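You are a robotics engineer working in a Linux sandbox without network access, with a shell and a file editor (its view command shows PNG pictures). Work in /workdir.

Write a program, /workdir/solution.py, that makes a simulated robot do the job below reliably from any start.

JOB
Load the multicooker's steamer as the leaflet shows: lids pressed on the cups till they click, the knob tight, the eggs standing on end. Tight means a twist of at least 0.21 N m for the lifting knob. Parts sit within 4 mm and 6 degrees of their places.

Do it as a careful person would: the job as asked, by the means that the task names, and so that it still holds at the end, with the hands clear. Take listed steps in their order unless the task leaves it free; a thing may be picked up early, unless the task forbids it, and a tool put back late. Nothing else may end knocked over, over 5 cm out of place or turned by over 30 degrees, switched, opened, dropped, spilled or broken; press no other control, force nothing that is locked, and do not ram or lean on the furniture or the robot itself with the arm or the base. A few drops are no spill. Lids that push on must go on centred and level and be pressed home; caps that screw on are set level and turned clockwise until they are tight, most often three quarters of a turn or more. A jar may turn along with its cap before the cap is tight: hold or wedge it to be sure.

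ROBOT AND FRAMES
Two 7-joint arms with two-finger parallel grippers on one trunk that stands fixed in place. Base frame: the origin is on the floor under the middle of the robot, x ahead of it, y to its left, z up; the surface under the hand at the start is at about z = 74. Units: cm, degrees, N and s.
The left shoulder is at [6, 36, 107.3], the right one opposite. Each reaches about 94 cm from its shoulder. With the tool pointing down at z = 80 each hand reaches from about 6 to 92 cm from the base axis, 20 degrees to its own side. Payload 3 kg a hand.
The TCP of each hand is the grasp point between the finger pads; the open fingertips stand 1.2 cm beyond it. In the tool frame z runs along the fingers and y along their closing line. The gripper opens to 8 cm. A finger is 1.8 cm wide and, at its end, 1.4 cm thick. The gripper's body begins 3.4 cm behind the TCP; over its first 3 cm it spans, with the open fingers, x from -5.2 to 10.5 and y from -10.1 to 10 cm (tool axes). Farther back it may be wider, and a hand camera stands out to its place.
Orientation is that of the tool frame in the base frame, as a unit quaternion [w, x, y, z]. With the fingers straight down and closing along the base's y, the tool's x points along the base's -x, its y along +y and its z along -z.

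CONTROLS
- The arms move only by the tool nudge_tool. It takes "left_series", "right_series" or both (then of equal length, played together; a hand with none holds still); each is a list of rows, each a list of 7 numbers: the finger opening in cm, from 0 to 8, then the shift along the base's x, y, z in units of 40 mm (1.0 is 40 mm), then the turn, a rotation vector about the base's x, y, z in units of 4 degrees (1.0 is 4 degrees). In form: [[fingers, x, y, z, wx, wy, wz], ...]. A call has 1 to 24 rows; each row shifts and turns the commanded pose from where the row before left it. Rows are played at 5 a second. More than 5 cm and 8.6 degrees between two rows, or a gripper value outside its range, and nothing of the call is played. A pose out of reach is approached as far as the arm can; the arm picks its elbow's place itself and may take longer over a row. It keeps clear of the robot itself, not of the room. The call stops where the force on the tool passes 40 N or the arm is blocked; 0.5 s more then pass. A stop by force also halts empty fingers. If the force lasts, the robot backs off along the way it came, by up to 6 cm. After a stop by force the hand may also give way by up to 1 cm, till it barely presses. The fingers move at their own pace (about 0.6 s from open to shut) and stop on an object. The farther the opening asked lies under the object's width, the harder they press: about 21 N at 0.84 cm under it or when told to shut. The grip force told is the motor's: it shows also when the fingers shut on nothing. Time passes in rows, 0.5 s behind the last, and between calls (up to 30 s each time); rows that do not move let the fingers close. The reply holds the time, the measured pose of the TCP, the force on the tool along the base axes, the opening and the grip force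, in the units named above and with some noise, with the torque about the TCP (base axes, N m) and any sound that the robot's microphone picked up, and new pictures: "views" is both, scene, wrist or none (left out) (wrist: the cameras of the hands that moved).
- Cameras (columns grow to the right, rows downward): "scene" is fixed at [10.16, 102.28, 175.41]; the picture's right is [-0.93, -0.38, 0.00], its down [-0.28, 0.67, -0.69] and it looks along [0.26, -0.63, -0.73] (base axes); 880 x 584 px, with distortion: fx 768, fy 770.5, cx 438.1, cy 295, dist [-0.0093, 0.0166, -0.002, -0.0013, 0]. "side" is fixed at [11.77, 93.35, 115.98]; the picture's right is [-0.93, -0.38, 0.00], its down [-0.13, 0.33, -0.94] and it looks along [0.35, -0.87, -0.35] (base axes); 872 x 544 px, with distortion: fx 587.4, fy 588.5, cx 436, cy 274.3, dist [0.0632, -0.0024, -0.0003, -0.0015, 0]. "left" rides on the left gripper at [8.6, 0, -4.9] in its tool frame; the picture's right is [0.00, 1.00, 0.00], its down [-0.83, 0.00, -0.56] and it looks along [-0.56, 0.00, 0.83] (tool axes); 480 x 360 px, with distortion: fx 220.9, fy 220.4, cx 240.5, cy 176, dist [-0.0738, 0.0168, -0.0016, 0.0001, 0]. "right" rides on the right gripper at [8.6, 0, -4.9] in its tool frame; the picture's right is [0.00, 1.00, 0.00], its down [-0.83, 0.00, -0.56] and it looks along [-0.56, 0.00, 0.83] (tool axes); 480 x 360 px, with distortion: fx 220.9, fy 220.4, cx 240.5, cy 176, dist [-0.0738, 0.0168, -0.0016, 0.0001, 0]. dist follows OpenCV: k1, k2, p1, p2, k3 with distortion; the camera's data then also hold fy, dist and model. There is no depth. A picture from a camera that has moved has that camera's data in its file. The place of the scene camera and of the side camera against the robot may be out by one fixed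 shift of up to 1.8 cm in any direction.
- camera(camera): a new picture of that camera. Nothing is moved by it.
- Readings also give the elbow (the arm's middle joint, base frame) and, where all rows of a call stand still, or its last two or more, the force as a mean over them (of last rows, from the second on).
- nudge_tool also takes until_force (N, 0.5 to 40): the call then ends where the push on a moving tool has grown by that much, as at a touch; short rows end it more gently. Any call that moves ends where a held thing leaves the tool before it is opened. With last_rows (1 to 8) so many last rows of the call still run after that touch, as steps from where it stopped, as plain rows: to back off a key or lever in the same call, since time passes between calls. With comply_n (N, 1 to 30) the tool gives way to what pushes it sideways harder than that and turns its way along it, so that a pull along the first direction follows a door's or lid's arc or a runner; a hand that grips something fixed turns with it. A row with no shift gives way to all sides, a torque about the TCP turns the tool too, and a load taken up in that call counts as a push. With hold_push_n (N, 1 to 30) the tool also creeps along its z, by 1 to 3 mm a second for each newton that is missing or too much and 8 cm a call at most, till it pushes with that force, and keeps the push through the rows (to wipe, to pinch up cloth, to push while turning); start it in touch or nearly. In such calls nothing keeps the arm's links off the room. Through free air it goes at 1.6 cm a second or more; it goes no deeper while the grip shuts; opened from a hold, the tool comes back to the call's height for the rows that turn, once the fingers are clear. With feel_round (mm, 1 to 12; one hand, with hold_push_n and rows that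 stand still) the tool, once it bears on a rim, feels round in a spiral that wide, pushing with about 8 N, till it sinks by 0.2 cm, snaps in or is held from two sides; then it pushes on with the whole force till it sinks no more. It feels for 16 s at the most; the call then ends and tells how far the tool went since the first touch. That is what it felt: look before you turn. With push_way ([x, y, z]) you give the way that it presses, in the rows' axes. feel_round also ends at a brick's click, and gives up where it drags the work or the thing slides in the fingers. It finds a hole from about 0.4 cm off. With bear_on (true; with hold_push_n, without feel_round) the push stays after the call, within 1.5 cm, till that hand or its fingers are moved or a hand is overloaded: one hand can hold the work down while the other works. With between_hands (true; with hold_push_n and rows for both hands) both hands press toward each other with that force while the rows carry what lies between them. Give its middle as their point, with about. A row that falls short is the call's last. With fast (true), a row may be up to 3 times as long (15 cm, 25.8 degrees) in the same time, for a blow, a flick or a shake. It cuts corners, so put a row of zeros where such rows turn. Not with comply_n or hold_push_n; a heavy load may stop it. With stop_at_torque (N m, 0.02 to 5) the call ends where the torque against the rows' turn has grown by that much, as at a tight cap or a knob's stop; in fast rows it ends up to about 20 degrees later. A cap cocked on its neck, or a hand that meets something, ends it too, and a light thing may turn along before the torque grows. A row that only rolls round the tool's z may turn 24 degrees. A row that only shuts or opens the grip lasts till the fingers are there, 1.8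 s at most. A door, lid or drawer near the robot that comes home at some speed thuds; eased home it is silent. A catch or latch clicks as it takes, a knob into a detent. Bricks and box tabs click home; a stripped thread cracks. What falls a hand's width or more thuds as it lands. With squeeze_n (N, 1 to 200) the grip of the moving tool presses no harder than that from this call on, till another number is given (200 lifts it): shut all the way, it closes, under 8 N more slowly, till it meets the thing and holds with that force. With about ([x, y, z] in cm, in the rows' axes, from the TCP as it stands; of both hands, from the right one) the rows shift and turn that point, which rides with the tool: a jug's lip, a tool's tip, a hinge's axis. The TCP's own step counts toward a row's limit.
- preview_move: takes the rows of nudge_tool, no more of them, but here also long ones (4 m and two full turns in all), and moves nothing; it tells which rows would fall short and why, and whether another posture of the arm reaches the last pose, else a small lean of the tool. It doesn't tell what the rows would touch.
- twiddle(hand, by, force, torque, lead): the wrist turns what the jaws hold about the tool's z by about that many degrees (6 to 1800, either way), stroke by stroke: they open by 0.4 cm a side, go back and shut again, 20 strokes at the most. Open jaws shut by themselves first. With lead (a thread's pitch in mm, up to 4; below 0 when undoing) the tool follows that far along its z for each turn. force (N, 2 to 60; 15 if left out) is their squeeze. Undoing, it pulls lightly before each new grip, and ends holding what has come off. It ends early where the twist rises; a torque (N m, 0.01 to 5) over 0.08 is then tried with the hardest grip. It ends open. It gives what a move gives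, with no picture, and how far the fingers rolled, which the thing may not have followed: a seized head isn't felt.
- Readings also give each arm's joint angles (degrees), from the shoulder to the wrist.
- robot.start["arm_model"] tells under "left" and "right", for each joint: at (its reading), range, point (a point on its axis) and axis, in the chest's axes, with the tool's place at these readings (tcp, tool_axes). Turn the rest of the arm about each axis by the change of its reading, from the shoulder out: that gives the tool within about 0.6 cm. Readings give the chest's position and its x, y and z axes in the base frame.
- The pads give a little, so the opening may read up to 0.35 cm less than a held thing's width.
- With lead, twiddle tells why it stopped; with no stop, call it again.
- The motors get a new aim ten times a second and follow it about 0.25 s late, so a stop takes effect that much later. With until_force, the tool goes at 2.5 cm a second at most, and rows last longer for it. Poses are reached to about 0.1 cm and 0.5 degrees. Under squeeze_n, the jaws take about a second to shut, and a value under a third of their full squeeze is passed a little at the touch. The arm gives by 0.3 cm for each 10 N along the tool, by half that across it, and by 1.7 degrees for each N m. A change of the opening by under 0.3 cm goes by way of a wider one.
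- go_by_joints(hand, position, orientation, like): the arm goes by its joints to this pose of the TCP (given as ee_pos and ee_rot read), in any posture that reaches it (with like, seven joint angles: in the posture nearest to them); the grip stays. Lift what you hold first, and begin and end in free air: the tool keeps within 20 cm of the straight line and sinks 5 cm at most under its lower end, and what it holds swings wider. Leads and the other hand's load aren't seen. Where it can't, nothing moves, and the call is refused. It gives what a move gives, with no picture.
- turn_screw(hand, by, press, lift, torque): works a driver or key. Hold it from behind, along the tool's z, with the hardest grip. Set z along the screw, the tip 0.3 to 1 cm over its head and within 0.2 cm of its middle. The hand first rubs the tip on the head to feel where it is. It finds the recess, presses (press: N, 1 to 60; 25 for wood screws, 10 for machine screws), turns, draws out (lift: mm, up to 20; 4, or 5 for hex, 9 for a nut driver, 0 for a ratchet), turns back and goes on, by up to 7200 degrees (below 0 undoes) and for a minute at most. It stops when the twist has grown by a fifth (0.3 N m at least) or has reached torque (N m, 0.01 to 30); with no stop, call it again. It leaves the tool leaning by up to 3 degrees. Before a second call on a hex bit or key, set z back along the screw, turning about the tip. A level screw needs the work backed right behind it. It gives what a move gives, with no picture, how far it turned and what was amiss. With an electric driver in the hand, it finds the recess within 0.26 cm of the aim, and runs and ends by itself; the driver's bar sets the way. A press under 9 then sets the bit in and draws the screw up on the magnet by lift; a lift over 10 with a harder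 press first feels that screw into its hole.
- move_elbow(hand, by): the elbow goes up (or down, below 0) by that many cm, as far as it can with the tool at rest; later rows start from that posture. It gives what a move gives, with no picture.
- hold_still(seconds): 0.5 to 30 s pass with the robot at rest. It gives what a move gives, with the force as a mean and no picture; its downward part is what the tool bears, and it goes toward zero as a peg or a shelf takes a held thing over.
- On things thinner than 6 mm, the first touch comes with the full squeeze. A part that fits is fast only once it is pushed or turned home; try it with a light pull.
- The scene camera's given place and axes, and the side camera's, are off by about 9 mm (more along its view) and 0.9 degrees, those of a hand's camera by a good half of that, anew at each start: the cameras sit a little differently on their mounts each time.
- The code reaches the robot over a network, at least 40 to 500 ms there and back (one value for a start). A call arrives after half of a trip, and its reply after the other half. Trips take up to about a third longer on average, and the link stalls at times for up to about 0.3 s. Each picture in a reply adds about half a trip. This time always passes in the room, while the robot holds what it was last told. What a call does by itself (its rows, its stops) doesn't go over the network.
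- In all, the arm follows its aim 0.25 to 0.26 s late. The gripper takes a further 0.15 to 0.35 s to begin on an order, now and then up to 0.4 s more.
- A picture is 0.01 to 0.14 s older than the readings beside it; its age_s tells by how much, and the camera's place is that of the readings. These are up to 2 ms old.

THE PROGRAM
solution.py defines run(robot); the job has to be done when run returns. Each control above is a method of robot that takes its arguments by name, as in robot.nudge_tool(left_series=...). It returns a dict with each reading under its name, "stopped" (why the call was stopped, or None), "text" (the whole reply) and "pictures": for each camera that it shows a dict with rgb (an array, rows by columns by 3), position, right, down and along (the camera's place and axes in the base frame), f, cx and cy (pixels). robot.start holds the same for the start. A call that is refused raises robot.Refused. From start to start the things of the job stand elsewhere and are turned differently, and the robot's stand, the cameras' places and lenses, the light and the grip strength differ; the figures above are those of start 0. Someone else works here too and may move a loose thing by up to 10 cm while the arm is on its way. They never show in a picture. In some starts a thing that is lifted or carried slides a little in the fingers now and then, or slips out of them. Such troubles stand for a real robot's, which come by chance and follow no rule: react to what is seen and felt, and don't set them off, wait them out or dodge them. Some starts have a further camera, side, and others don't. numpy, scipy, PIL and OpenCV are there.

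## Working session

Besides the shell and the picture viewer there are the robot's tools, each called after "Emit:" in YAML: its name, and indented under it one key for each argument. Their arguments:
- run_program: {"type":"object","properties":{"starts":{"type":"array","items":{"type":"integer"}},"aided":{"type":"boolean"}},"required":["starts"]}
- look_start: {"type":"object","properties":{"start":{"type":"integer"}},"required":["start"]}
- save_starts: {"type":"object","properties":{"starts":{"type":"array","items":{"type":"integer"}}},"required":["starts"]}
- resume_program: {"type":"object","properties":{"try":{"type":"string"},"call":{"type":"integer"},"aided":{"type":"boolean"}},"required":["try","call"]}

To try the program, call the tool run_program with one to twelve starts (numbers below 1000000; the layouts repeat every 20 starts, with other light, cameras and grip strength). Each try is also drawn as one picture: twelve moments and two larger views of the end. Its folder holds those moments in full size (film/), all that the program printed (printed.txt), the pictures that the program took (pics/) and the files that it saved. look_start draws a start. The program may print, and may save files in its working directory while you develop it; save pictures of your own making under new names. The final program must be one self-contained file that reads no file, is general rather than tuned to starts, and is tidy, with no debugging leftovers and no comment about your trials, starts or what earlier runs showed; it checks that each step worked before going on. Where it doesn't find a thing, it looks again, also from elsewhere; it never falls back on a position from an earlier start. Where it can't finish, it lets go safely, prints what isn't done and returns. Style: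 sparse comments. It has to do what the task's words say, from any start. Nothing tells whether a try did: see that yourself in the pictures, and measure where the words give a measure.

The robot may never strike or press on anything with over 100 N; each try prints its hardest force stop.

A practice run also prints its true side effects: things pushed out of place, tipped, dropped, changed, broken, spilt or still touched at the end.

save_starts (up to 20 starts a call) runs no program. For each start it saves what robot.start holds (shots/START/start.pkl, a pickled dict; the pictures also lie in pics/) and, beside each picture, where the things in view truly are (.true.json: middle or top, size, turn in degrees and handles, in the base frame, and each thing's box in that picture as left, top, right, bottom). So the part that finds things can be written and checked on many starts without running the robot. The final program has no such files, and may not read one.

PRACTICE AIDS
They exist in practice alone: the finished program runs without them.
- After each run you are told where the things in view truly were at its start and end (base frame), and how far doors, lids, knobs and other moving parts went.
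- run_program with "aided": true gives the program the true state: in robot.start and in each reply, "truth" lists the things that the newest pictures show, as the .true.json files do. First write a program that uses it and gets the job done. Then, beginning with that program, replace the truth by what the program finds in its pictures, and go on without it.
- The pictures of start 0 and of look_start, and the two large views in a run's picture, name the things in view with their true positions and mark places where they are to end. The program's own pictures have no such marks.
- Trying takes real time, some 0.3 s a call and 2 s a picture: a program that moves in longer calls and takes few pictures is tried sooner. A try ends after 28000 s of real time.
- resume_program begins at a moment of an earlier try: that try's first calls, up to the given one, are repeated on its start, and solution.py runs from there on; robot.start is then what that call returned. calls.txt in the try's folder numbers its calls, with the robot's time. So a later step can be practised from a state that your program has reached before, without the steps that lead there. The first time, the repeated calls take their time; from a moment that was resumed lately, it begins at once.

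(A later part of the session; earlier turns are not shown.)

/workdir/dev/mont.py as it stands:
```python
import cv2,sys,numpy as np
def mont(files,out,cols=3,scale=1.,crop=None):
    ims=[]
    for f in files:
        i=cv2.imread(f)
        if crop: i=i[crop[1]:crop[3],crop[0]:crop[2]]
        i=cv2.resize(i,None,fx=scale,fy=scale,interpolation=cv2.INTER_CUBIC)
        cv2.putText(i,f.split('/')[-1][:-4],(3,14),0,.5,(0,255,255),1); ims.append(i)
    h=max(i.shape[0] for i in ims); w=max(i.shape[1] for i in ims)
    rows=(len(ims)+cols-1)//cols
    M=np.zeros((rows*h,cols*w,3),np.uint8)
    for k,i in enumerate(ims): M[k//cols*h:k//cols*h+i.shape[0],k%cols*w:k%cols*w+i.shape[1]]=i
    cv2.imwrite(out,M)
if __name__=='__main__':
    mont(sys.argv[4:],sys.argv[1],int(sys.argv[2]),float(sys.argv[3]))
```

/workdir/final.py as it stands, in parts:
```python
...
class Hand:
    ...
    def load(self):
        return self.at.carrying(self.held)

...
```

Emit:
run_program:
  starts: [232,233,234,235,236,237,238,239,240,241,242,243]

```text
start 232: the program ran to its end; ended at 1196 s after 455 calls; force stops 0; side effects: none; picture: runs/040_start232/film.png
truly, at the start (base frame, cm): steamer base middle [76.6, 14.5, 79.7], turned -160.0 degrees; pudding cup middle [60.1, 55.5, 76.1], turned -14.0 degrees; pudding cup middle [61.7, 43.3, 76.1], turned -169.0 degrees; pudding cup middle [58.9, 24.5, 76.1], turned -3.0 degrees; pudding cup middle [66.3, 34.3, 76.1], turned -81.0 degrees; spacer sleeve middle [57.9, 13.0, 77.4], turned -171.0 degrees; egg rack middle [82.6, 41.8, 75.0], turned 168.0 degrees; brown egg middle [73.8, -2.6, 77.5], turned -94.0 degrees; brown egg middle [73.3, -9.4, 77.5], turned -94.0 degrees; brown egg middle [72.8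, -16.2, 77.5], turned -94.0 degrees; brown egg middle [80.6, -3.1, 77.5], turned -94.0 degrees; brown egg middle [80.1, -9.9, 77.5], turned -94.0 degrees; brown egg middle [65.4, -30.3, 76.8], turned 116.0 degrees; cup lid middle [53.8, -1.4, 75.1], turned 179.0 degrees; cup lid middle [53.0, -11.4, 75.1], turned -110.0 degrees; cup lid middle [62.7, -2.0, 75.1], turned 172.0 degrees
truly, at the end (base frame, cm): steamer base middle [76.6, 14.5, 79.7], turned -160.0 degrees; pudding cup middle [71.5, 16.9, 76.5], turned -15.0 degrees; pudding cup middle [74.2, 9.5, 76.5], turned 90.0 degrees; pudding cup middle [81.6, 12.2, 76.5], turned 17.0 degrees; pudding cup middle [79.0, 19.5, 76.5], turned -151.0 degrees; spacer sleeve middle [76.5, 14.5, 79.0], turned -171.0 degrees; egg rack middle [76.6, 14.5, 83.4], turned 140.0 degrees; brown egg middle [82.4, 16.6, 84.2], turned -34.0 degrees; brown egg middle [77.7, 20.6, 84.2], turned -115.0 degrees; brown egg middle [81.3, 10.5, 84.2], turned -155.0 degrees; brown egg middle [75.5, 8.4, 84.2], turned -105.0 degrees; brown egg middle [71.8, 18.5, 84.2], turned -135.0 degrees; brown egg middle [70.7, 12.4, 84.2], turned 116.0 degrees; cup lid middle [79.0, 19.5, 79.2], turned -92.0 degrees; cup lid middle [71.5, 16.9, 79.2], turned -40.0 degrees; cup lid middle [81.6, 12.2, 79.2], turned -159.0 degrees
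The steamer is loaded.

start 233: the program ran to its end; ended at 1650 s after 611 calls; force stops 0; side effects: none; picture: runs/040_start233/film.png
truly, at the start (base frame, cm): steamer base middle [33.5, -7.4, 79.7], turned -93.0 degrees; pudding cup middle [31.8, 11.9, 76.1], turned -87.0 degrees; pudding cup middle [42.8, 38.9, 76.1], turned -9.0 degrees; pudding cup middle [24.6, 23.5, 76.1], turned -7.0 degrees; pudding cup middle [34.9, 20.6, 76.1], turned -128.0 degrees; spacer sleeve middle [24.8, 6.4, 77.4], turned 110.0 degrees; egg rack middle [57.7, 18.8, 75.0], turned -172.0 degrees; brown egg middle [50.5, -12.8, 77.5], turned -69.0 degrees; brown egg middle [52.9, -19.2, 77.5], turned -69.0 degrees; brown egg middle [55.2, -25.6, 77.5], turned -69.0 degrees; brown egg middle [56.8, -10.5, 77.5], turned -69.0 degrees; brown egg middle [59.2, -16.8, 77.5], turned -69.0 degrees; brown egg middle [61.6, -23.2, 77.5], turned -69.0 degrees; cup lid middle [27.3, -22.1, 75.1], turned -77.0 degrees; cup lid middle [27.0, -32.9, 75.1], turned -90.0 degrees; cup lid middle [39.1, -22.6, 75.1], turned -146.0 degrees
truly, at the end (base frame, cm): steamer base middle [33.3, -7.5, 79.7], turned -93.0 degrees; pudding cup middle [37.4, -3.8, 76.5], turned -90.0 degrees; pudding cup middle [29.1, -11.3, 76.5], turned -132.0 degrees; pudding cup middle [29.5, -3.4, 76.5], turned 40.0 degrees; pudding cup middle [37.0, -11.7, 76.5], turned -161.0 degrees; spacer sleeve middle [33.3, -7.5, 79.0], turned 106.0 degrees; egg rack middle [33.3, -7.6, 83.4], turned 147.0 degrees; brown egg middle [33.6, -1.4, 84.2], turned 51.0 degrees; brown egg middle [38.5, -11.0, 84.2], turned -101.0 degrees; brown egg middle [28.1, -4.2, 84.2], turned 87.0 degrees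; brown egg middle [38.8, -4.8, 84.2], turned -73.0 degrees; brown egg middle [32.9, -13.8, 84.2], turned -142.0 degrees; brown egg middle [27.7, -10.3, 84.2], turned 118.0 degrees; cup lid middle [37.0, -11.7, 79.2], turned -60.0 degrees; cup lid middle [29.1, -11.3, 79.2], turned -142.0 degrees; cup lid middle [37.4, -3.8, 79.2], turned -129.0 degrees
Trying again: the egg does not sit right.
Trying again: the egg does not sit right.
The steamer is loaded.

start 234: the program ran to its end; ended at 1155 s after 424 calls; force stops 0; side effects: none; picture: runs/040_start234/film.png
truly, at the start (base frame, cm): steamer base middle [53.5, 6.4, 79.7], turned 90.0 degrees; pudding cup middle [32.4, 19.7, 76.1], turned 4.0 degrees; pudding cup middle [35.2, 6.7, 76.1], turned 43.0 degrees; pudding cup middle [44.8, 39.9, 76.1], turned -72.0 degrees; pudding cup middle [48.2, 22.8, 76.1], turned -98.0 degrees; spacer sleeve middle [35.6, 31.2, 77.4], turned -15.0 degrees; egg rack middle [62.8, 30.9, 75.0], turned -83.0 degrees; brown egg middle [54.2, -22.9, 77.5], turned -68.0 degrees; brown egg middle [56.8, -29.2, 77.5], turned -68.0 degrees; brown egg middle [59.4, -35.5, 77.5], turned -68.0 degrees; brown egg middle [60.5, -20.4, 77.5], turned -68.0 degrees; brown egg middle [63.1, -26.7, 77.5], turned -68.0 degrees; brown egg middle [65.7, -33.0, 77.5], turned -68.0 degrees; cup lid middle [41.0, -14.8, 75.1], turned 130.0 degrees; cup lid middle [31.6, -17.8, 75.1], turned -99.0 degrees; cup lid middle [31.1, -4.5, 75.1], turned 168.0 degrees
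truly, at the end (base frame, cm): steamer base middle [53.5, 6.4, 79.7], turned 89.0 degrees; pudding cup middle [49.5, 2.4, 76.5], turned 13.0 degrees; pudding cup middle [57.3, 2.5, 76.5], turned 42.0 degrees; pudding cup middle [49.6, 10.5, 76.5], turned -83.0 degrees; pudding cup middle [57.4, 10.3, 76.5], turned -50.0 degrees; spacer sleeve middle [53.4, 6.4, 79.0], turned -46.0 degrees; egg rack middle [53.5, 6.5, 83.4], turned -91.0 degrees; brown egg middle [53.5, 12.7, 84.2], turned 82.0 degrees; brown egg middle [48.1, 9.6, 84.2], turned -38.0 degrees; brown egg middle [53.4, 0.3, 84.2], turned -18.0 degrees; brown egg middle [58.9, 9.5, 84.2], turned -68.0 degrees; brown egg middle [58.8, 3.3, 84.2], turned -179.0 degrees; brown egg middle [48.1, 3.4, 84.2], turned -48.0 degrees; cup lid middle [57.4, 10.3, 79.2], turned 160.0 degrees; cup lid middle [49.6, 10.5, 79.2], turned -40.0 degrees; cup lid middle [57.3, 2.5, 79.2], turned -142.0 degrees
The steamer is loaded.

start 235: the program ran to its end; ended at 1201 s after 464 calls; force stops 0; side effects: st egg3 broken; picture: runs/040_start235/film.png
truly, at the start (base frame, cm): steamer base middle [71.0, 11.3, 79.7], turned -69.0 degrees; pudding cup middle [44.6, 48.9, 76.1], turned -176.0 degrees; pudding cup middle [53.2, 47.5, 76.1], turned -90.0 degrees; pudding cup middle [49.4, 14.1, 76.1], turned -135.0 degrees; pudding cup middle [45.4, 34.1, 76.1], turned -96.0 degrees; spacer sleeve middle [51.5, 55.9, 77.4], turned -137.0 degrees; egg rack middle [70.0, 40.8, 75.0], turned 19.0 degrees; brown egg middle [61.8, -7.5, 77.5], turned -93.0 degrees; brown egg middle [61.4, -14.3, 77.5], turned -93.0 degrees; brown egg middle [61.1, -21.1, 77.5], turned -93.0 degrees; brown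 egg middle [68.6, -7.8, 77.5], turned -93.0 degrees; brown egg middle [68.2, -14.6, 77.5], turned -93.0 degrees; brown egg middle [67.9, -21.4, 77.5], turned -93.0 degrees; cup lid middle [42.9, -1.8, 75.1], turned 46.0 degrees; cup lid middle [42.9, -13.5, 75.1], turned -105.0 degrees; cup lid middle [51.9, 2.1, 75.1], turned -106.0 degrees
truly, at the end (base frame, cm): steamer base middle [71.0, 11.4, 79.7], turned -69.0 degrees; pudding cup middle [65.9, 13.7, 76.5], turned 115.0 degrees; pudding cup middle [68.7, 6.2, 76.5], turned -157.0 degrees; pudding cup middle [76.1, 9.1, 76.5], turned -94.0 degrees; pudding cup middle [73.3, 16.5, 76.5], turned -166.0 degrees; spacer sleeve middle [71.0, 11.4, 79.0], turned -176.0 degrees; egg rack middle [71.0, 11.4, 83.4], turned -9.0 degrees; brown egg middle [74.9, 16.2, 84.2], turned -22.0 degrees; brown egg middle [68.8, 17.2, 84.2], turned -83.0 degrees; brown egg middle [64.9, 12.4, 84.2], turned -93.0 degrees; brown egg middle [-839.7, 1010.2, -5997.2], turned -84.0 degrees; brown egg middle [77.1, 10.4, 84.2], turned -72.0 degrees; brown egg middle [73.2, 5.6, 84.2], turned -32.0 degrees; cup lid middle [73.3, 16.5, 79.2], turned 148.0 degrees; cup lid middle [65.9, 13.7, 79.2], turned -104.0 degrees; cup lid middle [76.1, 9.1, 79.2], turned -95.0 degrees
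Trying again: the egg slipped out of the fingers.
Trying again: the egg does not sit right.
Giving up: the egg could not be put in its place.
Not done: 1 egg(s) not in place, egg broken.

start 236: the program ran to its end; ended at 1224 s after 468 calls; force stops 0; side effects: none; picture: runs/040_start236/film.png
truly, at the start (base frame, cm): steamer base middle [60.0, 6.9, 79.7], turned -99.0 degrees; pudding cup middle [40.4, 0.7, 76.1], turned 111.0 degrees; pudding cup middle [32.8, 29.7, 76.1], turned -58.0 degrees; pudding cup middle [42.8, 22.4, 76.1], turned 110.0 degrees; pudding cup middle [35.2, 52.1, 76.1], turned -70.0 degrees; spacer sleeve middle [39.3, 12.9, 77.4], turned 25.0 degrees; egg rack middle [55.8, 44.7, 75.0], turned -170.0 degrees; brown egg middle [51.5, -13.4, 77.5], turned -93.0 degrees; brown egg middle [51.2, -20.1, 77.5], turned -93.0 degrees; brown egg middle [50.9, -26.9, 77.5], turned -93.0 degrees; brown egg middle [58.3, -13.7, 77.5], turned -93.0 degrees; brown egg middle [58.0, -20.5, 77.5], turned -93.0 degrees; brown egg middle [48.3, -39.9, 76.8], turned -84.0 degrees; cup lid middle [31.2, -2.4, 75.1], turned 5.0 degrees; cup lid middle [33.6, -21.2, 75.1], turned -63.0 degrees; cup lid middle [40.0, -10.6, 75.1], turned -95.0 degrees
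truly, at the end (base frame, cm): steamer base middle [60.0, 6.8, 79.7], turned -99.0 degrees; pudding cup middle [64.5, 10.1, 76.5], turned -177.0 degrees; pudding cup middle [55.5, 3.6, 76.5], turned -138.0 degrees; pudding cup middle [63.2, 2.3, 76.5], turned 73.0 degrees; pudding cup middle [56.7, 11.3, 76.5], turned -110.0 degrees; spacer sleeve middle [59.9, 6.9, 79.0], turned 46.0 degrees; egg rack middle [60.0, 6.9, 83.4], turned 141.0 degrees; brown egg middle [60.9, 13.0, 84.2], turned -62.0 degrees; brown egg middle [55.1, 10.7, 84.2], turned -161.0 degrees; brown egg middle [59.0, 0.7, 84.2], turned -51.0 degrees; brown egg middle [65.7, 9.1, 84.2], turned -92.0 degrees; brown egg middle [64.8, 3.0, 84.2], turned -172.0 degrees; brown egg middle [54.2, 4.6, 84.2], turned -63.0 degrees; cup lid middle [63.2, 2.3, 79.2], turned 46.0 degrees; cup lid middle [55.5, 3.6, 79.2], turned -112.0 degrees; cup lid middle [64.5, 10.1, 79.2], turned -84.0 degrees
The steamer is loaded.

start 237: the program ran to its end; ended at 1331 s after 462 calls; force stops 0; side effects: none; picture: runs/040_start237/film.png
truly, at the start (base frame, cm): steamer base middle [54.3, 10.0, 79.7], turned -90.0 degrees; pudding cup middle [38.8, 20.4, 76.1], turned -115.0 degrees; pudding cup middle [42.6, 43.9, 76.1], turned 28.0 degrees; pudding cup middle [46.8, 24.8, 76.1], turned -97.0 degrees; pudding cup middle [41.9, 35.5, 76.1], turned -82.0 degrees; spacer sleeve middle [59.0, 44.5, 77.4], turned -132.0 degrees; egg rack middle [61.6, 30.7, 75.0], turned -5.0 degrees; brown egg middle [57.6, -6.2, 77.5], turned -85.0 degrees; brown egg middle [58.2, -13.0, 77.5], turned -85.0 degrees; brown egg middle [58.8, -19.7, 77.5], turned -85.0 degrees; brown egg middle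 [64.4, -5.6, 77.5], turned -85.0 degrees; brown egg middle [65.0, -12.4, 77.5], turned -85.0 degrees; brown egg middle [76.5, -23.8, 76.8], turned -138.0 degrees; cup lid middle [37.2, -8.0, 75.1], turned -79.0 degrees; cup lid middle [38.4, -20.6, 75.1], turned -99.0 degrees; cup lid middle [40.1, 8.0, 75.1], turned -97.0 degrees
truly, at the end (base frame, cm): steamer base middle [54.3, 10.0, 79.7], turned -90.0 degrees; pudding cup middle [58.2, 14.0, 76.5], turned -175.0 degrees; pudding cup middle [50.4, 14.0, 76.5], turned -52.0 degrees; pudding cup middle [58.2, 6.1, 76.5], turned -137.0 degrees; pudding cup middle [50.4, 6.1, 76.5], turned -22.0 degrees; spacer sleeve middle [54.3, 10.0, 79.0], turned -172.0 degrees; egg rack middle [54.3, 10.0, 83.4], turned -30.0 degrees; brown egg middle [48.9, 13.1, 84.2], turned -154.0 degrees; brown egg middle [59.7, 13.1, 84.2], turned -75.0 degrees; brown egg middle [54.3, 3.8, 84.2], turned -56.0 degrees; brown egg middle [59.7, 6.9, 84.2], turned -114.0 degrees; brown egg middle [54.3, 16.2, 84.2], turned -55.0 degrees; brown egg middle [48.9, 6.9, 84.2], turned -127.0 degrees; cup lid middle [50.4, 6.1, 79.2], turned -129.0 degrees; cup lid middle [50.4, 14.0, 79.2], turned -29.0 degrees; cup lid middle [58.2, 6.1, 79.2], turned -97.0 degrees
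The steamer is loaded.

start 238: the program ran to its end; ended at 1212 s after 453 calls; force stops 0; side effects: none; picture: runs/040_start238/film.png
truly, at the start (base frame, cm): steamer base middle [63.4, 4.9, 79.7], turned -171.0 degrees; pudding cup middle [43.6, 17.9, 76.1], turned -123.0 degrees; pudding cup middle [38.7, 37.8, 76.1], turned -12.0 degrees; pudding cup middle [45.5, -6.9, 76.1], turned -90.0 degrees; pudding cup middle [45.6, 29.4, 76.1], turned 165.0 degrees; spacer sleeve middle [50.2, 46.3, 77.4], turned -118.0 degrees; egg rack middle [65.7, 34.1, 75.0], turned -63.0 degrees; brown egg middle [63.2, -20.2, 77.5], turned -96.0 degrees; brown egg middle [62.5, -26.9, 77.5], turned -96.0 degrees; brown egg middle [61.8, -33.7, 77.5], turned -96.0 degrees; brown egg middle [70.0, -20.9, 77.5], turned -96.0 degrees; brown egg middle [69.3, -27.6, 77.5], turned -96.0 degrees; brown egg middle [68.6, -34.4, 77.5], turned -96.0 degrees; cup lid middle [37.5, -12.6, 75.1], turned -34.0 degrees; cup lid middle [39.2, -21.7, 75.1], turned -87.0 degrees; cup lid middle [50.3, -16.0, 75.1], turned -45.0 degrees
truly, at the end (base frame, cm): steamer base middle [63.4, 4.8, 79.7], turned -171.0 degrees; pudding cup middle [66.6, 9.4, 76.5], turned -174.0 degrees; pudding cup middle [58.9, 8.1, 76.5], turned -2.0 degrees; pudding cup middle [67.9, 1.5, 76.5], turned -78.0 degrees; pudding cup middle [60.0, 0.3, 76.5], turned 64.0 degrees; spacer sleeve middle [63.3, 4.9, 79.0], turned -159.0 degrees; egg rack middle [63.3, 4.8, 83.4], turned -110.0 degrees; brown egg middle [65.5, 10.7, 84.2], turned -77.0 degrees; brown egg middle [67.3, 0.0, 84.2], turned 54.0 degrees; brown egg middle [61.2, -1.0, 84.2], turned -66.0 degrees; brown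 egg middle [69.4, 5.9, 84.2], turned -97.0 degrees; brown egg middle [59.4, 9.6, 84.2], turned 8.0 degrees; brown egg middle [57.2, 3.8, 84.2], turned -97.0 degrees; cup lid middle [66.6, 9.4, 79.2], turned -56.0 degrees; cup lid middle [58.9, 8.1, 79.2], turned 2.0 degrees; cup lid middle [67.9, 1.5, 79.2], turned -86.0 degrees
The steamer is loaded.

start 239: the program ran to its end; ended at 1147 s after 434 calls; force stops 0; side effects: none; picture: runs/040_start239/film.png
truly, at the start (base frame, cm): steamer base middle [59.1, -4.8, 79.7], turned 150.0 degrees; pudding cup middle [45.5, 19.7, 76.1], turned 63.0 degrees; pudding cup middle [40.0, 0.0, 76.1], turned 34.0 degrees; pudding cup middle [38.6, 11.4, 76.1], turned -92.0 degrees; pudding cup middle [42.8, 33.8, 76.1], turned -73.0 degrees; spacer sleeve middle [38.7, 21.8, 77.4], turned 30.0 degrees; egg rack middle [65.2, 34.5, 75.0], turned 151.0 degrees; brown egg middle [59.6, -27.5, 77.5], turned -76.0 degrees; brown egg middle [61.2, -34.1, 77.5], turned -76.0 degrees; brown egg middle [62.9, -40.7, 77.5], turned -76.0 degrees; brown egg middle [66.1, -25.8, 77.5], turned -76.0 degrees; brown egg middle [67.8, -32.4, 77.5], turned -76.0 degrees; brown egg middle [69.5, -39.0, 77.5], turned -76.0 degrees; cup lid middle [38.1, -17.1, 75.1], turned -118.0 degrees; cup lid middle [38.4, -32.6, 75.1], turned 21.0 degrees; cup lid middle [48.7, -22.3, 75.1], turned -88.0 degrees
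truly, at the end (base frame, cm): steamer base middle [59.1, -4.9, 79.7], turned 149.0 degrees; pudding cup middle [57.8, 0.5, 76.5], turned 52.0 degrees; pudding cup middle [64.5, -3.5, 76.5], turned 13.0 degrees; pudding cup middle [60.4, -10.3, 76.5], turned -133.0 degrees; pudding cup middle [53.6, -6.3, 76.5], turned 125.0 degrees; spacer sleeve middle [59.1, -4.9, 79.0], turned 19.0 degrees; egg rack middle [59.1, -4.8, 83.4], turned 90.0 degrees; brown egg middle [59.2, 1.4, 84.2], turned 83.0 degrees; brown egg middle [53.8, -1.7, 84.2], turned -36.0 degrees; brown egg middle [59.1, -11.0, 84.2], turned -27.0 degrees; brown egg middle [64.5, -1.8, 84.2], turned -77.0 degrees; brown egg middle [64.5, -8.0, 84.2], turned 173.0 degrees; brown egg middle [53.7, -7.9, 84.2], turned -57.0 degrees; cup lid middle [60.4, -10.3, 79.2], turned -88.0 degrees; cup lid middle [53.6, -6.3, 79.2], turned 50.0 degrees; cup lid middle [64.5, -3.5, 79.2], turned -68.0 degrees
The steamer is loaded.

start 240: the program ran to its end; ended at 1340 s after 499 calls; force stops 0; side effects: none; picture: runs/040_start240/film.png
truly, at the start (base frame, cm): steamer base middle [49.8, 4.0, 79.7], turned -41.0 degrees; pudding cup middle [29.7, 19.4, 76.1], turned 39.0 degrees; pudding cup middle [35.5, 52.2, 76.1], turned -6.0 degrees; pudding cup middle [32.2, 40.8, 76.1], turned 28.0 degrees; pudding cup middle [37.2, 30.2, 76.1], turned -125.0 degrees; spacer sleeve middle [54.5, 47.0, 77.4], turned 78.0 degrees; egg rack middle [52.5, 33.6, 75.0], turned -91.0 degrees; brown egg middle [45.6, -18.7, 77.5], turned -91.0 degrees; brown egg middle [45.5, -25.5, 77.5], turned -91.0 degrees; brown egg middle [45.4, -32.3, 77.5], turned -91.0 degrees; brown egg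 middle [52.4, -18.8, 77.5], turned -91.0 degrees; brown egg middle [52.3, -25.6, 77.5], turned -91.0 degrees; brown egg middle [52.2, -32.4, 77.5], turned -91.0 degrees; cup lid middle [26.5, -12.5, 75.1], turned -19.0 degrees; cup lid middle [28.9, -22.5, 75.1], turned -120.0 degrees; cup lid middle [29.5, 4.5, 75.1], turned 147.0 degrees
truly, at the end (base frame, cm): steamer base middle [49.8, 4.0, 79.7], turned -41.0 degrees; pudding cup middle [55.4, 4.3, 76.5], turned -12.0 degrees; pudding cup middle [49.4, 9.6, 76.5], turned -77.0 degrees; pudding cup middle [44.2, 3.8, 76.5], turned -108.0 degrees; pudding cup middle [50.1, -1.5, 76.5], turned 133.0 degrees; spacer sleeve middle [49.8, 4.0, 79.0], turned 34.0 degrees; egg rack middle [49.8, 4.1, 83.4], turned -102.0 degrees; brown egg middle [51.0, 10.1, 84.2], turned -68.0 degrees; brown egg middle [45.1, 8.2, 84.2], turned -2.0 degrees; brown egg middle [43.9, 2.1, 84.2], turned -92.0 degrees; brown egg middle [55.7, 6.0, 84.2], turned -82.0 degrees; brown egg middle [54.4, 0.0, 84.2], turned -21.0 degrees; brown egg middle [48.5, -2.0, 84.2], turned -52.0 degrees; cup lid middle [50.1, -1.5, 79.2], turned 0.0 degrees; cup lid middle [44.2, 3.8, 79.2], turned -71.0 degrees; cup lid middle [55.4, 4.3, 79.2], turned 116.0 degrees
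Trying again: the cup slipped out of the fingers.
Trying again: the egg does not sit right.
The steamer is loaded.

start 241: the program ran to its end; ended at 1174 s after 436 calls; force stops 0; side effects: none; picture: runs/040_start241/film.png
truly, at the start (base frame, cm): steamer base middle [51.7, 8.8, 79.7], turned -85.0 degrees; pudding cup middle [35.9, 18.8, 76.1], turned 156.0 degrees; pudding cup middle [35.7, 53.8, 76.1], turned 92.0 degrees; pudding cup middle [35.6, 35.5, 76.1], turned 29.0 degrees; pudding cup middle [37.7, 44.7, 76.1], turned -102.0 degrees; spacer sleeve middle [25.9, 34.1, 77.4], turned -28.0 degrees; egg rack middle [55.4, 35.4, 75.0], turned 139.0 degrees; brown egg middle [52.2, -7.8, 77.5], turned -102.0 degrees; brown egg middle [50.9, -14.5, 77.5], turned -102.0 degrees; brown egg middle [49.5, -21.2, 77.5], turned -102.0 degrees; brown egg middle [58.9, -9.2, 77.5], turned -102.0 degrees; brown egg middle [57.5, -15.9, 77.5], turned -102.0 degrees; brown egg middle [56.2, -22.5, 77.5], turned -102.0 degrees; cup lid middle [29.9, -6.7, 75.1], turned -103.0 degrees; cup lid middle [29.3, -18.4, 75.1], turned -109.0 degrees; cup lid middle [33.6, 5.7, 75.1], turned 4.0 degrees
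truly, at the end (base frame, cm): steamer base middle [51.7, 8.8, 79.7], turned -85.0 degrees; pudding cup middle [56.0, 5.3, 76.5], turned 131.0 degrees; pudding cup middle [47.3, 12.4, 76.5], turned 68.0 degrees; pudding cup middle [48.1, 4.5, 76.5], turned -46.0 degrees; pudding cup middle [55.2, 13.0, 76.5], turned 123.0 degrees; spacer sleeve middle [51.7, 8.9, 79.0], turned -92.0 degrees; egg rack middle [51.6, 8.8, 83.4], turned 96.0 degrees; brown egg middle [56.7, 12.4, 84.2], turned -156.0 degrees; brown egg middle [57.3, 6.3, 84.2], turned -96.0 degrees; brown egg middle [52.2, 2.7, 84.2], turned -56.0 degrees; brown egg middle [51.0, 15.0, 84.2], turned -46.0 degrees; brown egg middle [46.0, 11.4, 84.2], turned -156.0 degrees; brown egg middle [46.6, 5.2, 84.2], turned -95.0 degrees; cup lid middle [55.2, 13.0, 79.2], turned -88.0 degrees; cup lid middle [47.3, 12.4, 79.2], turned -104.0 degrees; cup lid middle [56.0, 5.3, 79.2], turned 10.0 degrees
The steamer is loaded.

start 242: the program ran to its end; ended at 1197 s after 458 calls; force stops 0; side effects: none; picture: runs/040_start242/film.png
truly, at the start (base frame, cm): steamer base middle [49.6, 5.9, 79.7], turned -90.0 degrees; pudding cup middle [40.8, 47.6, 76.1], turned 49.0 degrees; pudding cup middle [31.9, 32.6, 76.1], turned 89.0 degrees; pudding cup middle [33.5, 7.9, 76.1], turned 120.0 degrees; pudding cup middle [33.0, 20.3, 76.1], turned -86.0 degrees; spacer sleeve middle [52.0, 19.3, 77.4], turned 33.0 degrees; egg rack middle [57.5, 38.9, 75.0], turned 81.0 degrees; brown egg middle [52.9, -17.7, 77.5], turned -59.0 degrees; brown egg middle [56.3, -23.5, 77.5], turned -59.0 degrees; brown egg middle [59.8, -29.4, 77.5], turned -59.0 degrees; brown egg middle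 [58.7, -14.2, 77.5], turned -59.0 degrees; brown egg middle [62.2, -20.1, 77.5], turned -59.0 degrees; brown egg middle [65.7, -25.9, 77.5], turned -59.0 degrees; cup lid middle [29.3, -3.8, 75.1], turned -139.0 degrees; cup lid middle [32.3, -16.2, 75.1], turned -72.0 degrees; cup lid middle [40.7, -9.5, 75.1], turned 0.0 degrees
truly, at the end (base frame, cm): steamer base middle [49.6, 5.9, 79.7], turned -90.0 degrees; pudding cup middle [45.5, 9.9, 76.5], turned 29.0 degrees; pudding cup middle [45.6, 2.1, 76.5], turned 9.0 degrees; pudding cup middle [53.5, 9.9, 76.5], turned 121.0 degrees; pudding cup middle [53.5, 2.0, 76.5], turned -136.0 degrees; spacer sleeve middle [49.6, 5.9, 79.0], turned 33.0 degrees; egg rack middle [49.6, 5.9, 83.4], turned 30.0 degrees; brown egg middle [49.6, 12.1, 84.2], turned 80.0 degrees; brown egg middle [44.2, 9.0, 84.2], turned -39.0 degrees; brown egg middle [49.5, -0.3, 84.2], turned -20.0 degrees; brown egg middle [55.0, 9.0, 84.2], turned -69.0 degrees; brown egg middle [54.9, 2.8, 84.2], turned 170.0 degrees; brown egg middle [44.2, 2.8, 84.2], turned -50.0 degrees; cup lid middle [53.5, 2.0, 79.2], turned -89.0 degrees; cup lid middle [45.6, 2.1, 79.2], turned -113.0 degrees; cup lid middle [53.5, 9.9, 79.2], turned 20.0 degrees
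The steamer is loaded.

start 243: the program ran to its end; ended at 1407 s after 443 calls; force stops 0; side effects: none; picture: runs/040_start243/film.png
truly, at the start (base frame, cm): steamer base middle [47.0, 11.1, 79.7], turned 89.0 degrees; pudding cup middle [29.6, 19.1, 76.1], turned -41.0 degrees; pudding cup middle [29.8, 43.7, 76.1], turned 132.0 degrees; pudding cup middle [46.3, 27.9, 76.1], turned 156.0 degrees; pudding cup middle [32.6, 34.8, 76.1], turned -65.0 degrees; spacer sleeve middle [41.0, 44.9, 77.4], turned -139.0 degrees; egg rack middle [61.3, 39.2, 75.0], turned 175.0 degrees; brown egg middle [48.8, -5.2, 77.5], turned -90.0 degrees; brown egg middle [48.9, -12.0, 77.5], turned -90.0 degrees; brown egg middle [49.0, -18.8, 77.5], turned -90.0 degrees; brown egg middle [55.6, -5.2, 77.5], turned -90.0 degrees; brown egg middle [55.7, -12.0, 77.5], turned -90.0 degrees; brown egg middle [55.8, -18.8, 77.5], turned -90.0 degrees; cup lid middle [34.7, -6.8, 75.1], turned 90.0 degrees; cup lid middle [26.7, -14.9, 75.1], turned -103.0 degrees; cup lid middle [31.0, 3.1, 75.1], turned -2.0 degrees
truly, at the end (base frame, cm): steamer base middle [47.0, 11.1, 79.7], turned 89.0 degrees; pudding cup middle [50.8, 7.0, 76.5], turned -22.0 degrees; pudding cup middle [43.1, 7.2, 76.5], turned 20.0 degrees; pudding cup middle [51.1, 14.9, 76.5], turned -165.0 degrees; pudding cup middle [43.1, 15.1, 76.5], turned -17.0 degrees; spacer sleeve middle [47.0, 11.1, 79.0], turned -179.0 degrees; egg rack middle [47.1, 11.1, 83.4], turned 149.0 degrees; brown egg middle [52.5, 14.0, 84.2], turned -170.0 degrees; brown egg middle [47.2, 17.3, 84.2], turned -11.0 degrees; brown egg middle [52.4, 7.8, 84.2], turned -141.0 degrees; brown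 egg middle [41.6, 8.1, 84.2], turned 139.0 degrees; brown egg middle [46.9, 4.9, 84.2], turned -171.0 degrees; brown egg middle [41.8, 14.3, 84.2], turned -141.0 degrees; cup lid middle [50.8, 7.0, 79.2], turned 118.0 degrees; cup lid middle [43.1, 7.2, 79.2], turned -134.0 degrees; cup lid middle [51.1, 14.9, 79.2], turned -3.0 degrees
The steamer is loaded.
```

```bash
cd /workdir && files=""; for s in 232 233 234 235 236 237 238 239 240 241 242 243; do f=$(ls runs/040_start$s/pics/*.png | grep -v scene | grep -v side | sort | tail -1); files="$files $f"; done; echo $files; python dev/mont.py /tmp/end040.png 4 1.0 $files; cat runs/040_start235/printed.txt; ls runs/040_start235; tail -130 runs/040_start235/calls.txt | cut -c1-170
```

```text
runs/040_start232/pics/504_right.png runs/040_start233/pics/668_right.png runs/040_start234/pics/472_right.png runs/040_start235/pics/514_right.png runs/040_start236/pics/518_right.png runs/040_start237/pics/516_right.png runs/040_start238/pics/501_right.png runs/040_start239/pics/482_right.png runs/040_start240/pics/550_right.png runs/040_start241/pics/484_right.png runs/040_start242/pics/509_right.png runs/040_start243/pics/497_left.png
Trying again: the egg slipped out of the fingers.
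Trying again: the egg does not sit right.
Giving up: the egg could not be put in its place.
Not done: 1 egg(s) not in place, egg broken.
calls.txt
film
film.png
pics
printed.txt
solution.py
335 928.9 s nudge_tool
336 929.7 s nudge_tool
337 931.6 s nudge_tool
338 934.6 s nudge_tool
339 935.4 s nudge_tool
340 936.7 s nudge_tool
341 937.9 s nudge_tool
342 939.1 s nudge_tool
343 941.5 s nudge_tool
344 944.7 s nudge_tool
345 950.1 s nudge_tool
346 951.3 s nudge_tool
347 952.1 s nudge_tool
348 954.2 s nudge_tool
349 958.0 s nudge_tool
350 960.2 s nudge_tool
351 962.1 s nudge_tool
352 963.9 s nudge_tool
353 964.7 s nudge_tool
354 965.3 s preview_move
355 966.5 s nudge_tool
356 971.7 s nudge_tool
357 972.5 s nudge_tool
358 972.8 s preview_move
359 978.2 s nudge_tool
360 979.0 s nudge_tool
361 979.8 s nudge_tool
362 980.2 s preview_move
363 985.6 s nudge_tool
364 988.2 s nudge_tool
365 989.0 s nudge_tool
366 989.3 s preview_move
367 994.7 s nudge_tool
368 996.3 s nudge_tool
369 997.1 s nudge_tool
370 998.5 s preview_move
371 998.7 s preview_move
372 1003.3 s nudge_tool
373 1004.1 s nudge_tool
374 1004.4 s preview_move
375 1009.8 s nudge_tool
376 1010.6 s nudge_tool
377 1011.4 s nudge_tool
378 1012.7 s nudge_tool
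379 1018.1 s nudge_tool
380 1019.4 s nudge_tool
381 1026.9 s nudge_tool
382 1029.5 s nudge_tool
383 1030.3 s nudge_tool
384 1032.9 s nudge_tool
385 1035.1 s nudge_tool
386 1035.9 s nudge_tool
387 1037.9 s nudge_tool
388 1041.8 s nudge_tool
389 1044.0 s nudge_tool
390 1045.8 s nudge_tool
391 1047.6 s nudge_tool
392 1048.4 s nudge_tool
393 1049.1 s preview_move
394 1052.9 s nudge_tool
395 1053.7 s nudge_tool
396 1054.0 s preview_move
397 1059.4 s nudge_tool
398 1060.2 s nudge_tool
399 1061.0 s nudge_tool
400 1067.2 s nudge_tool
401 1068.5 s nudge_tool
402 1068.7 s preview_move
403 1073.7 s nudge_tool
404 1074.5 s nudge_tool
405 1076.5 s nudge_tool
406 1079.5 s nudge_tool
407 1080.2 s nudge_tool
408 1081.5 s nudge_tool
409 1084.1 s nudge_tool
410 1089.9 s nudge_tool
411 1093.7 s nudge_tool
412 1097.7 s nudge_tool
413 1098.5 s nudge_tool
414 1100.5 s nudge_tool
415 1104.1 s nudge_tool
416 1106.3 s nudge_tool
417 1108.5 s nudge_tool
418 1110.3 s nudge_tool
419 1112.1 s nudge_tool
420 1112.9 s nudge_tool
421 1113.6 s preview_move
422 1115.8 s nudge_tool
423 1116.6 s nudge_tool
424 1116.8 s preview_move
425 1122.3 s nudge_tool
426 1123.1 s nudge_tool
427 1123.9 s nudge_tool
428 1124.3 s preview_move
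429 1125.6 s nudge_tool
430 1130.6 s nudge_tool
431 1131.4 s nudge_tool
432 1133.3 s nudge_tool
433 1136.1 s nudge_tool
434 1136.9 s nudge_tool
435 1138.4 s nudge_tool
436 1140.8 s nudge_tool
437 1146.3 s nudge_tool
438 1150.1 s nudge_tool
439 1150.9 s nudge_tool
440 1153.0 s nudge_tool
441 1154.2 s nudge_tool
442 1157.8 s nudge_tool
443 1160.0 s nudge_tool
444 1162.2 s nudge_tool
445 1163.8 s nudge_tool
446 1165.6 s nudge_tool
447 1166.4 s nudge_tool
448 1167.0 s preview_move
449 1168.7 s nudge_tool
450 1169.5 s nudge_tool
451 1169.7 s preview_move
452 1175.1 s nudge_tool
453 1175.9 s nudge_tool
454 1176.7 s nudge_tool
455 1177.0 s preview_move
456 1182.5 s nudge_tool
457 1184.2 s nudge_tool
458 1185.0 s nudge_tool
459 1185.3 s preview_move
460 1190.5 s nudge_tool
461 1191.3 s nudge_tool
462 1197.0 s nudge_tool
463 1198.8 s nudge_tool
464 1200.7 s go_by_joints
```

View /tmp/end040.png

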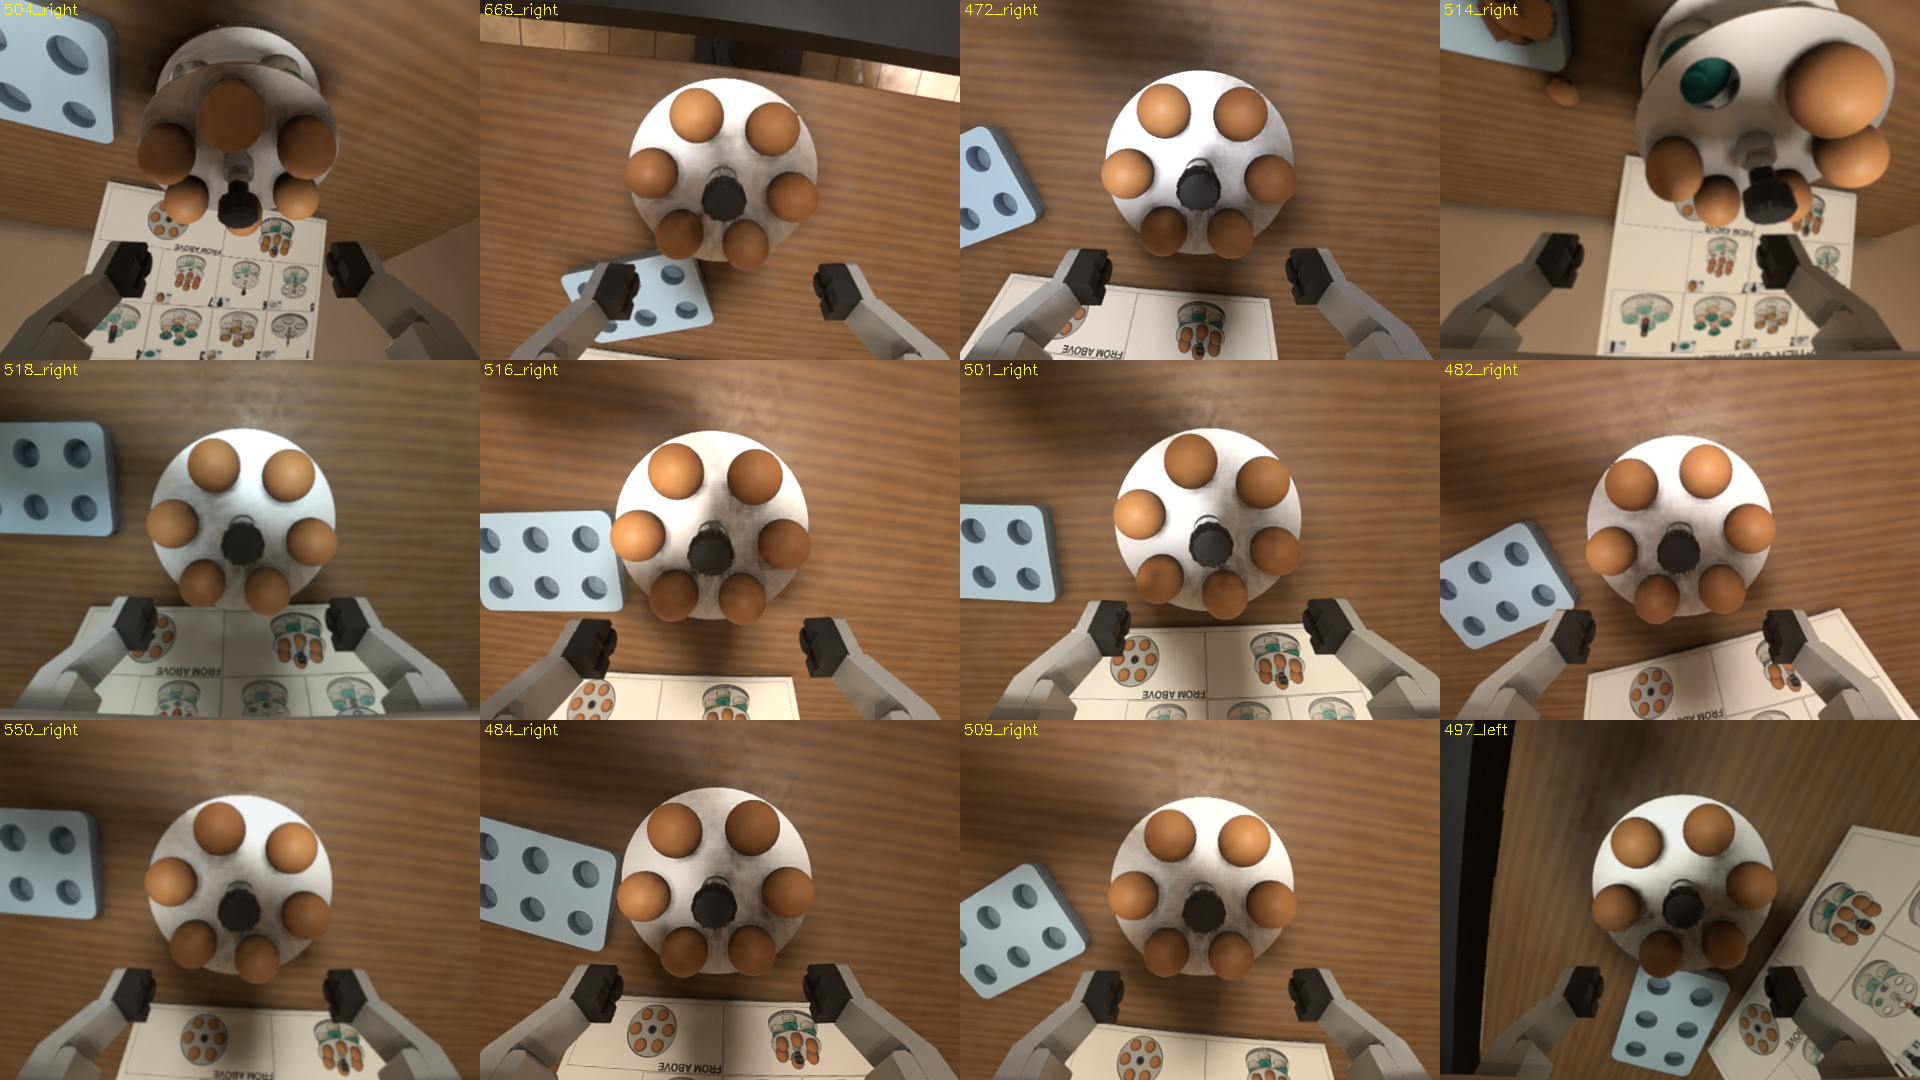

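View /workdir/runs/040_start235/film.png

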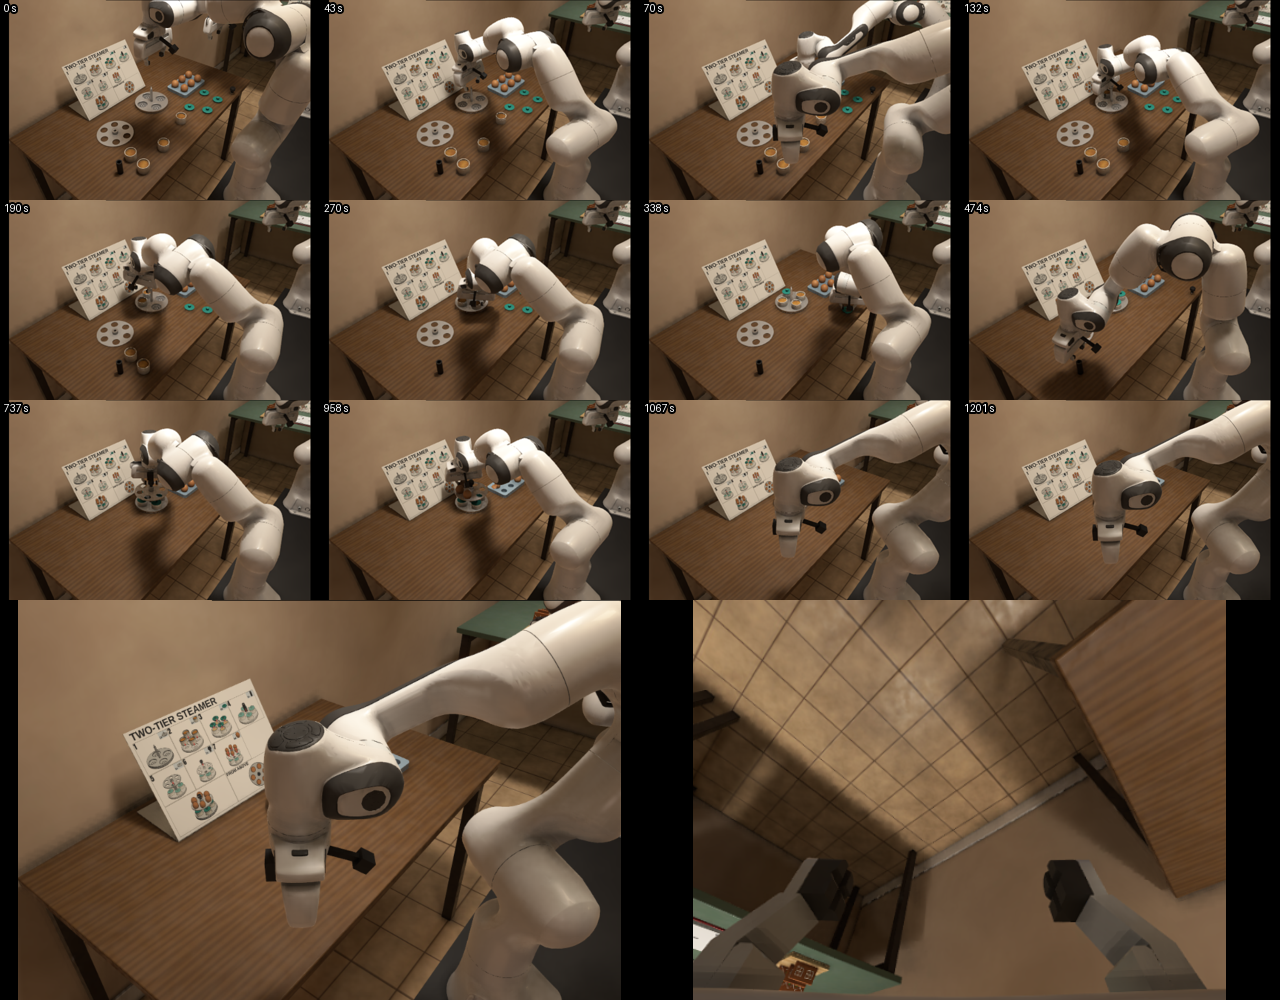

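```bash
cd /workdir && python - <<'E'
import json,glob
for f in sorted(glob.glob('runs/040_start235/pics/*.json'))[-48:]:
    d=json.load(open(f)); print(f.split('/')[-1], [round(x,1) for x in d['position']], {k:d[k] for k in d if k in('clock','time')})
E
grep -n "def \|^class " src/d_job.py
```

```text
284_left.json [36.4, -16.3, 89.5] {}
287_left.json [36.5, -16.1, 82.5] {}
294_left.json [63.5, 15.7, 96.4] {}
312_left.json [63.6, 15.6, 101.0] {}
316_left.json [56.2, -1.0, 90.0] {}
319_left.json [56.3, -0.9, 82.8] {}
326_left.json [66.8, 13.0, 93.5] {}
333_left.json [66.9, 13.1, 97.3] {}
337_left.json [61.4, 14.1, 94.0] {}
341_left.json [73.0, 27.5, 92.5] {}
345_left.json [64.0, -0.1, 88.6] {}
348_left.json [64.1, 0.1, 81.5] {}
356_left.json [55.7, -7.3, 88.8] {}
359_left.json [55.5, -7.1, 81.7] {}
366_left.json [61.7, 22.9, 92.4] {}
374_left.json [61.5, 22.9, 96.2] {}
377_left.json [56.7, 10.7, 94.1] {}
380_left.json [63.3, 27.3, 92.4] {}
384_left.json [63.6, -6.7, 88.7] {}
387_left.json [63.8, -6.7, 81.6] {}
395_left.json [70.0, 16.1, 92.2] {}
402_left.json [70.0, 16.1, 96.0] {}
406_left.json [64.7, 4.5, 94.2] {}
410_left.json [71.2, 23.0, 94.0] {}
414_left.json [72.6, -2.5, 94.1] {}
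418_left.json [66.5, 19.4, 94.0] {}
422_left.json [64.6, 4.4, 94.1] {}
427_left.json [71.3, 23.0, 94.2] {}
430_left.json [69.1, 14.7, 96.2] {}
433_left.json [69.2, 14.8, 89.5] {}
436_left.json [69.6, 14.6, 93.9] {}
442_left.json [69.5, 14.5, 97.8] {}
445_left.json [64.7, 4.6, 94.2] {}
449_left.json [71.2, 22.9, 94.1] {}
455_right.json [52.2, -24.3, 88.6] {}
458_right.json [52.0, -24.1, 81.5] {}
464_right.json [56.1, 9.1, 92.0] {}
471_right.json [56.1, 9.2, 96.0] {}
474_right.json [56.6, 4.3, 92.1] {}
478_right.json [56.5, 20.6, 92.2] {}
483_right.json [59.1, -24.5, 88.6] {}
486_right.json [58.9, -24.6, 81.6] {}
491_right.json [71.7, -3.5, 92.0] {}
499_right.json [71.6, -3.5, 95.9] {}
502_right.json [70.5, -5.6, 92.2] {}
506_right.json [59.6, 8.9, 94.0] {}
511_right.json [75.5, -5.7, 92.2] {}
514_right.json [59.6, 2.8, 93.8] {}
31:def attitudes(tilts, step, end=360):
40:def width(held):
46:def opening(held):
50:def resting(kind, R, level):
55:def overlap(a, b):
60:def few(plans, count):
65:class Job:
66:    def __init__(self, robot):
76:    def things(self):
79:    def obstacles(self, without=()):
90:    def crowding(self, at, body, obstacles):
97:    def levels(self, hand, poses, body, obstacles):
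114:    def course(self, hand, corners, body, obstacles):
131:    def way(self, hand, end, gap):
139:        def cheapest(corners, detours):
152:    def unwind(self, hand):
157:    def park(self, hand):
169:    def other(self, hand):
172:    def make_room(self, hand):
177:    def travel(self, hand, end, gap=0.):
199:    def viewpoint(self, hand, target, distance, yaw, pitch, aside, drawback):
216:    def look_at(self, target, distance, yaw=0, pitch=10, aside=0, hand=None, drawback=lambda eye: 0):
221:        def cost(eye):
236:    def look_round(self, thing, yaws=(45, -45)):
240:        def drawback(eye):
249:    def survey(self, stations):
269:    def renewed(self, views):
272:    def neighbours(self, thing):
280:    def in_tray(self, thing):
283:    def steady(self, thing):
288:    def refine(self, thing, views, others=None, slack=.5):
296:    def merit(self, thing):
299:    def shelves(self, kind):
308:    def templates(self, kind, centre, span, fallen):
320:    def locate(self, kind, views, centre, span, count=1, fallen=False, without=None):
336:    def shows(self, thing, views):
340:    def loaded(self, kind):
343:    def missing(self, kind):
346:    def take_stock(self, views, kinds):
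352:    def explore(self):
375:    def review(self):
382:    def calibrate(self):
401:    def find_base(self):
413:    def follow_base(self, view, others):
422:    def candidates(self, kind, near):
436:    def search(self, kind, near):
449:    def scrutinise(self, thing, views):
458:    def replace(self, thing, seen):
462:    def spot(self, thing, views):
480:    def grasp_on(thing, R, headroom):
488:    def grips(thing, goal):
516:    def release_pose(self, held, goal, angle):
524:    def easiest(self, hand, poses, gap, obstacles):
533:    def best_release(self, hand, held, goal, obstacles):
541:    def holds(self, thing, goal, obstacles):
553:    def plans(self, thing, goal, without=None, holds=None):
564:    def free_places(self, thing):
577:    def relays(self, thing, goal):
587:    def layings(self, thing):
603:    def route(self, things, goal):
612:    def first_in_reach(self, plans, goal):
621:    def pick(self, plan, wary):
632:        def grasp():
663:    def check_grip(self, hand, view):
677:    def carry(self, hand, goal, entry):
679:        def aligned(release):
701:    def hovering(hand, at, goal, height):
704:    def arrived(self, hand, at, goal, within):
710:    def seat(self, hand, at):
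719:    def press_lid(self, hand, at):
727:    def slide_on(self, hand, at):
743:    def start_thread(hand, at):
753:    def screw_on(self, hand, at):
767:    def let_go(self, hand, kind):
772:    def set_down(self, hand, place):
780:    def put_aside(self, hand):
790:    def examine(self, goal, views):
799:    def seated(seen, goal, tilt=5):
802:    def confirm(self, views, place):
823:    def deliver(self, hand, place):
844:    def places(self):
857:    def recover(self, failures):
874:    def attempt(self, place, wary):
899:    def install(self, place):
917:    def inspect(self):
930:    def work(self):
939:    def finish(self):
954:def run(robot):
```

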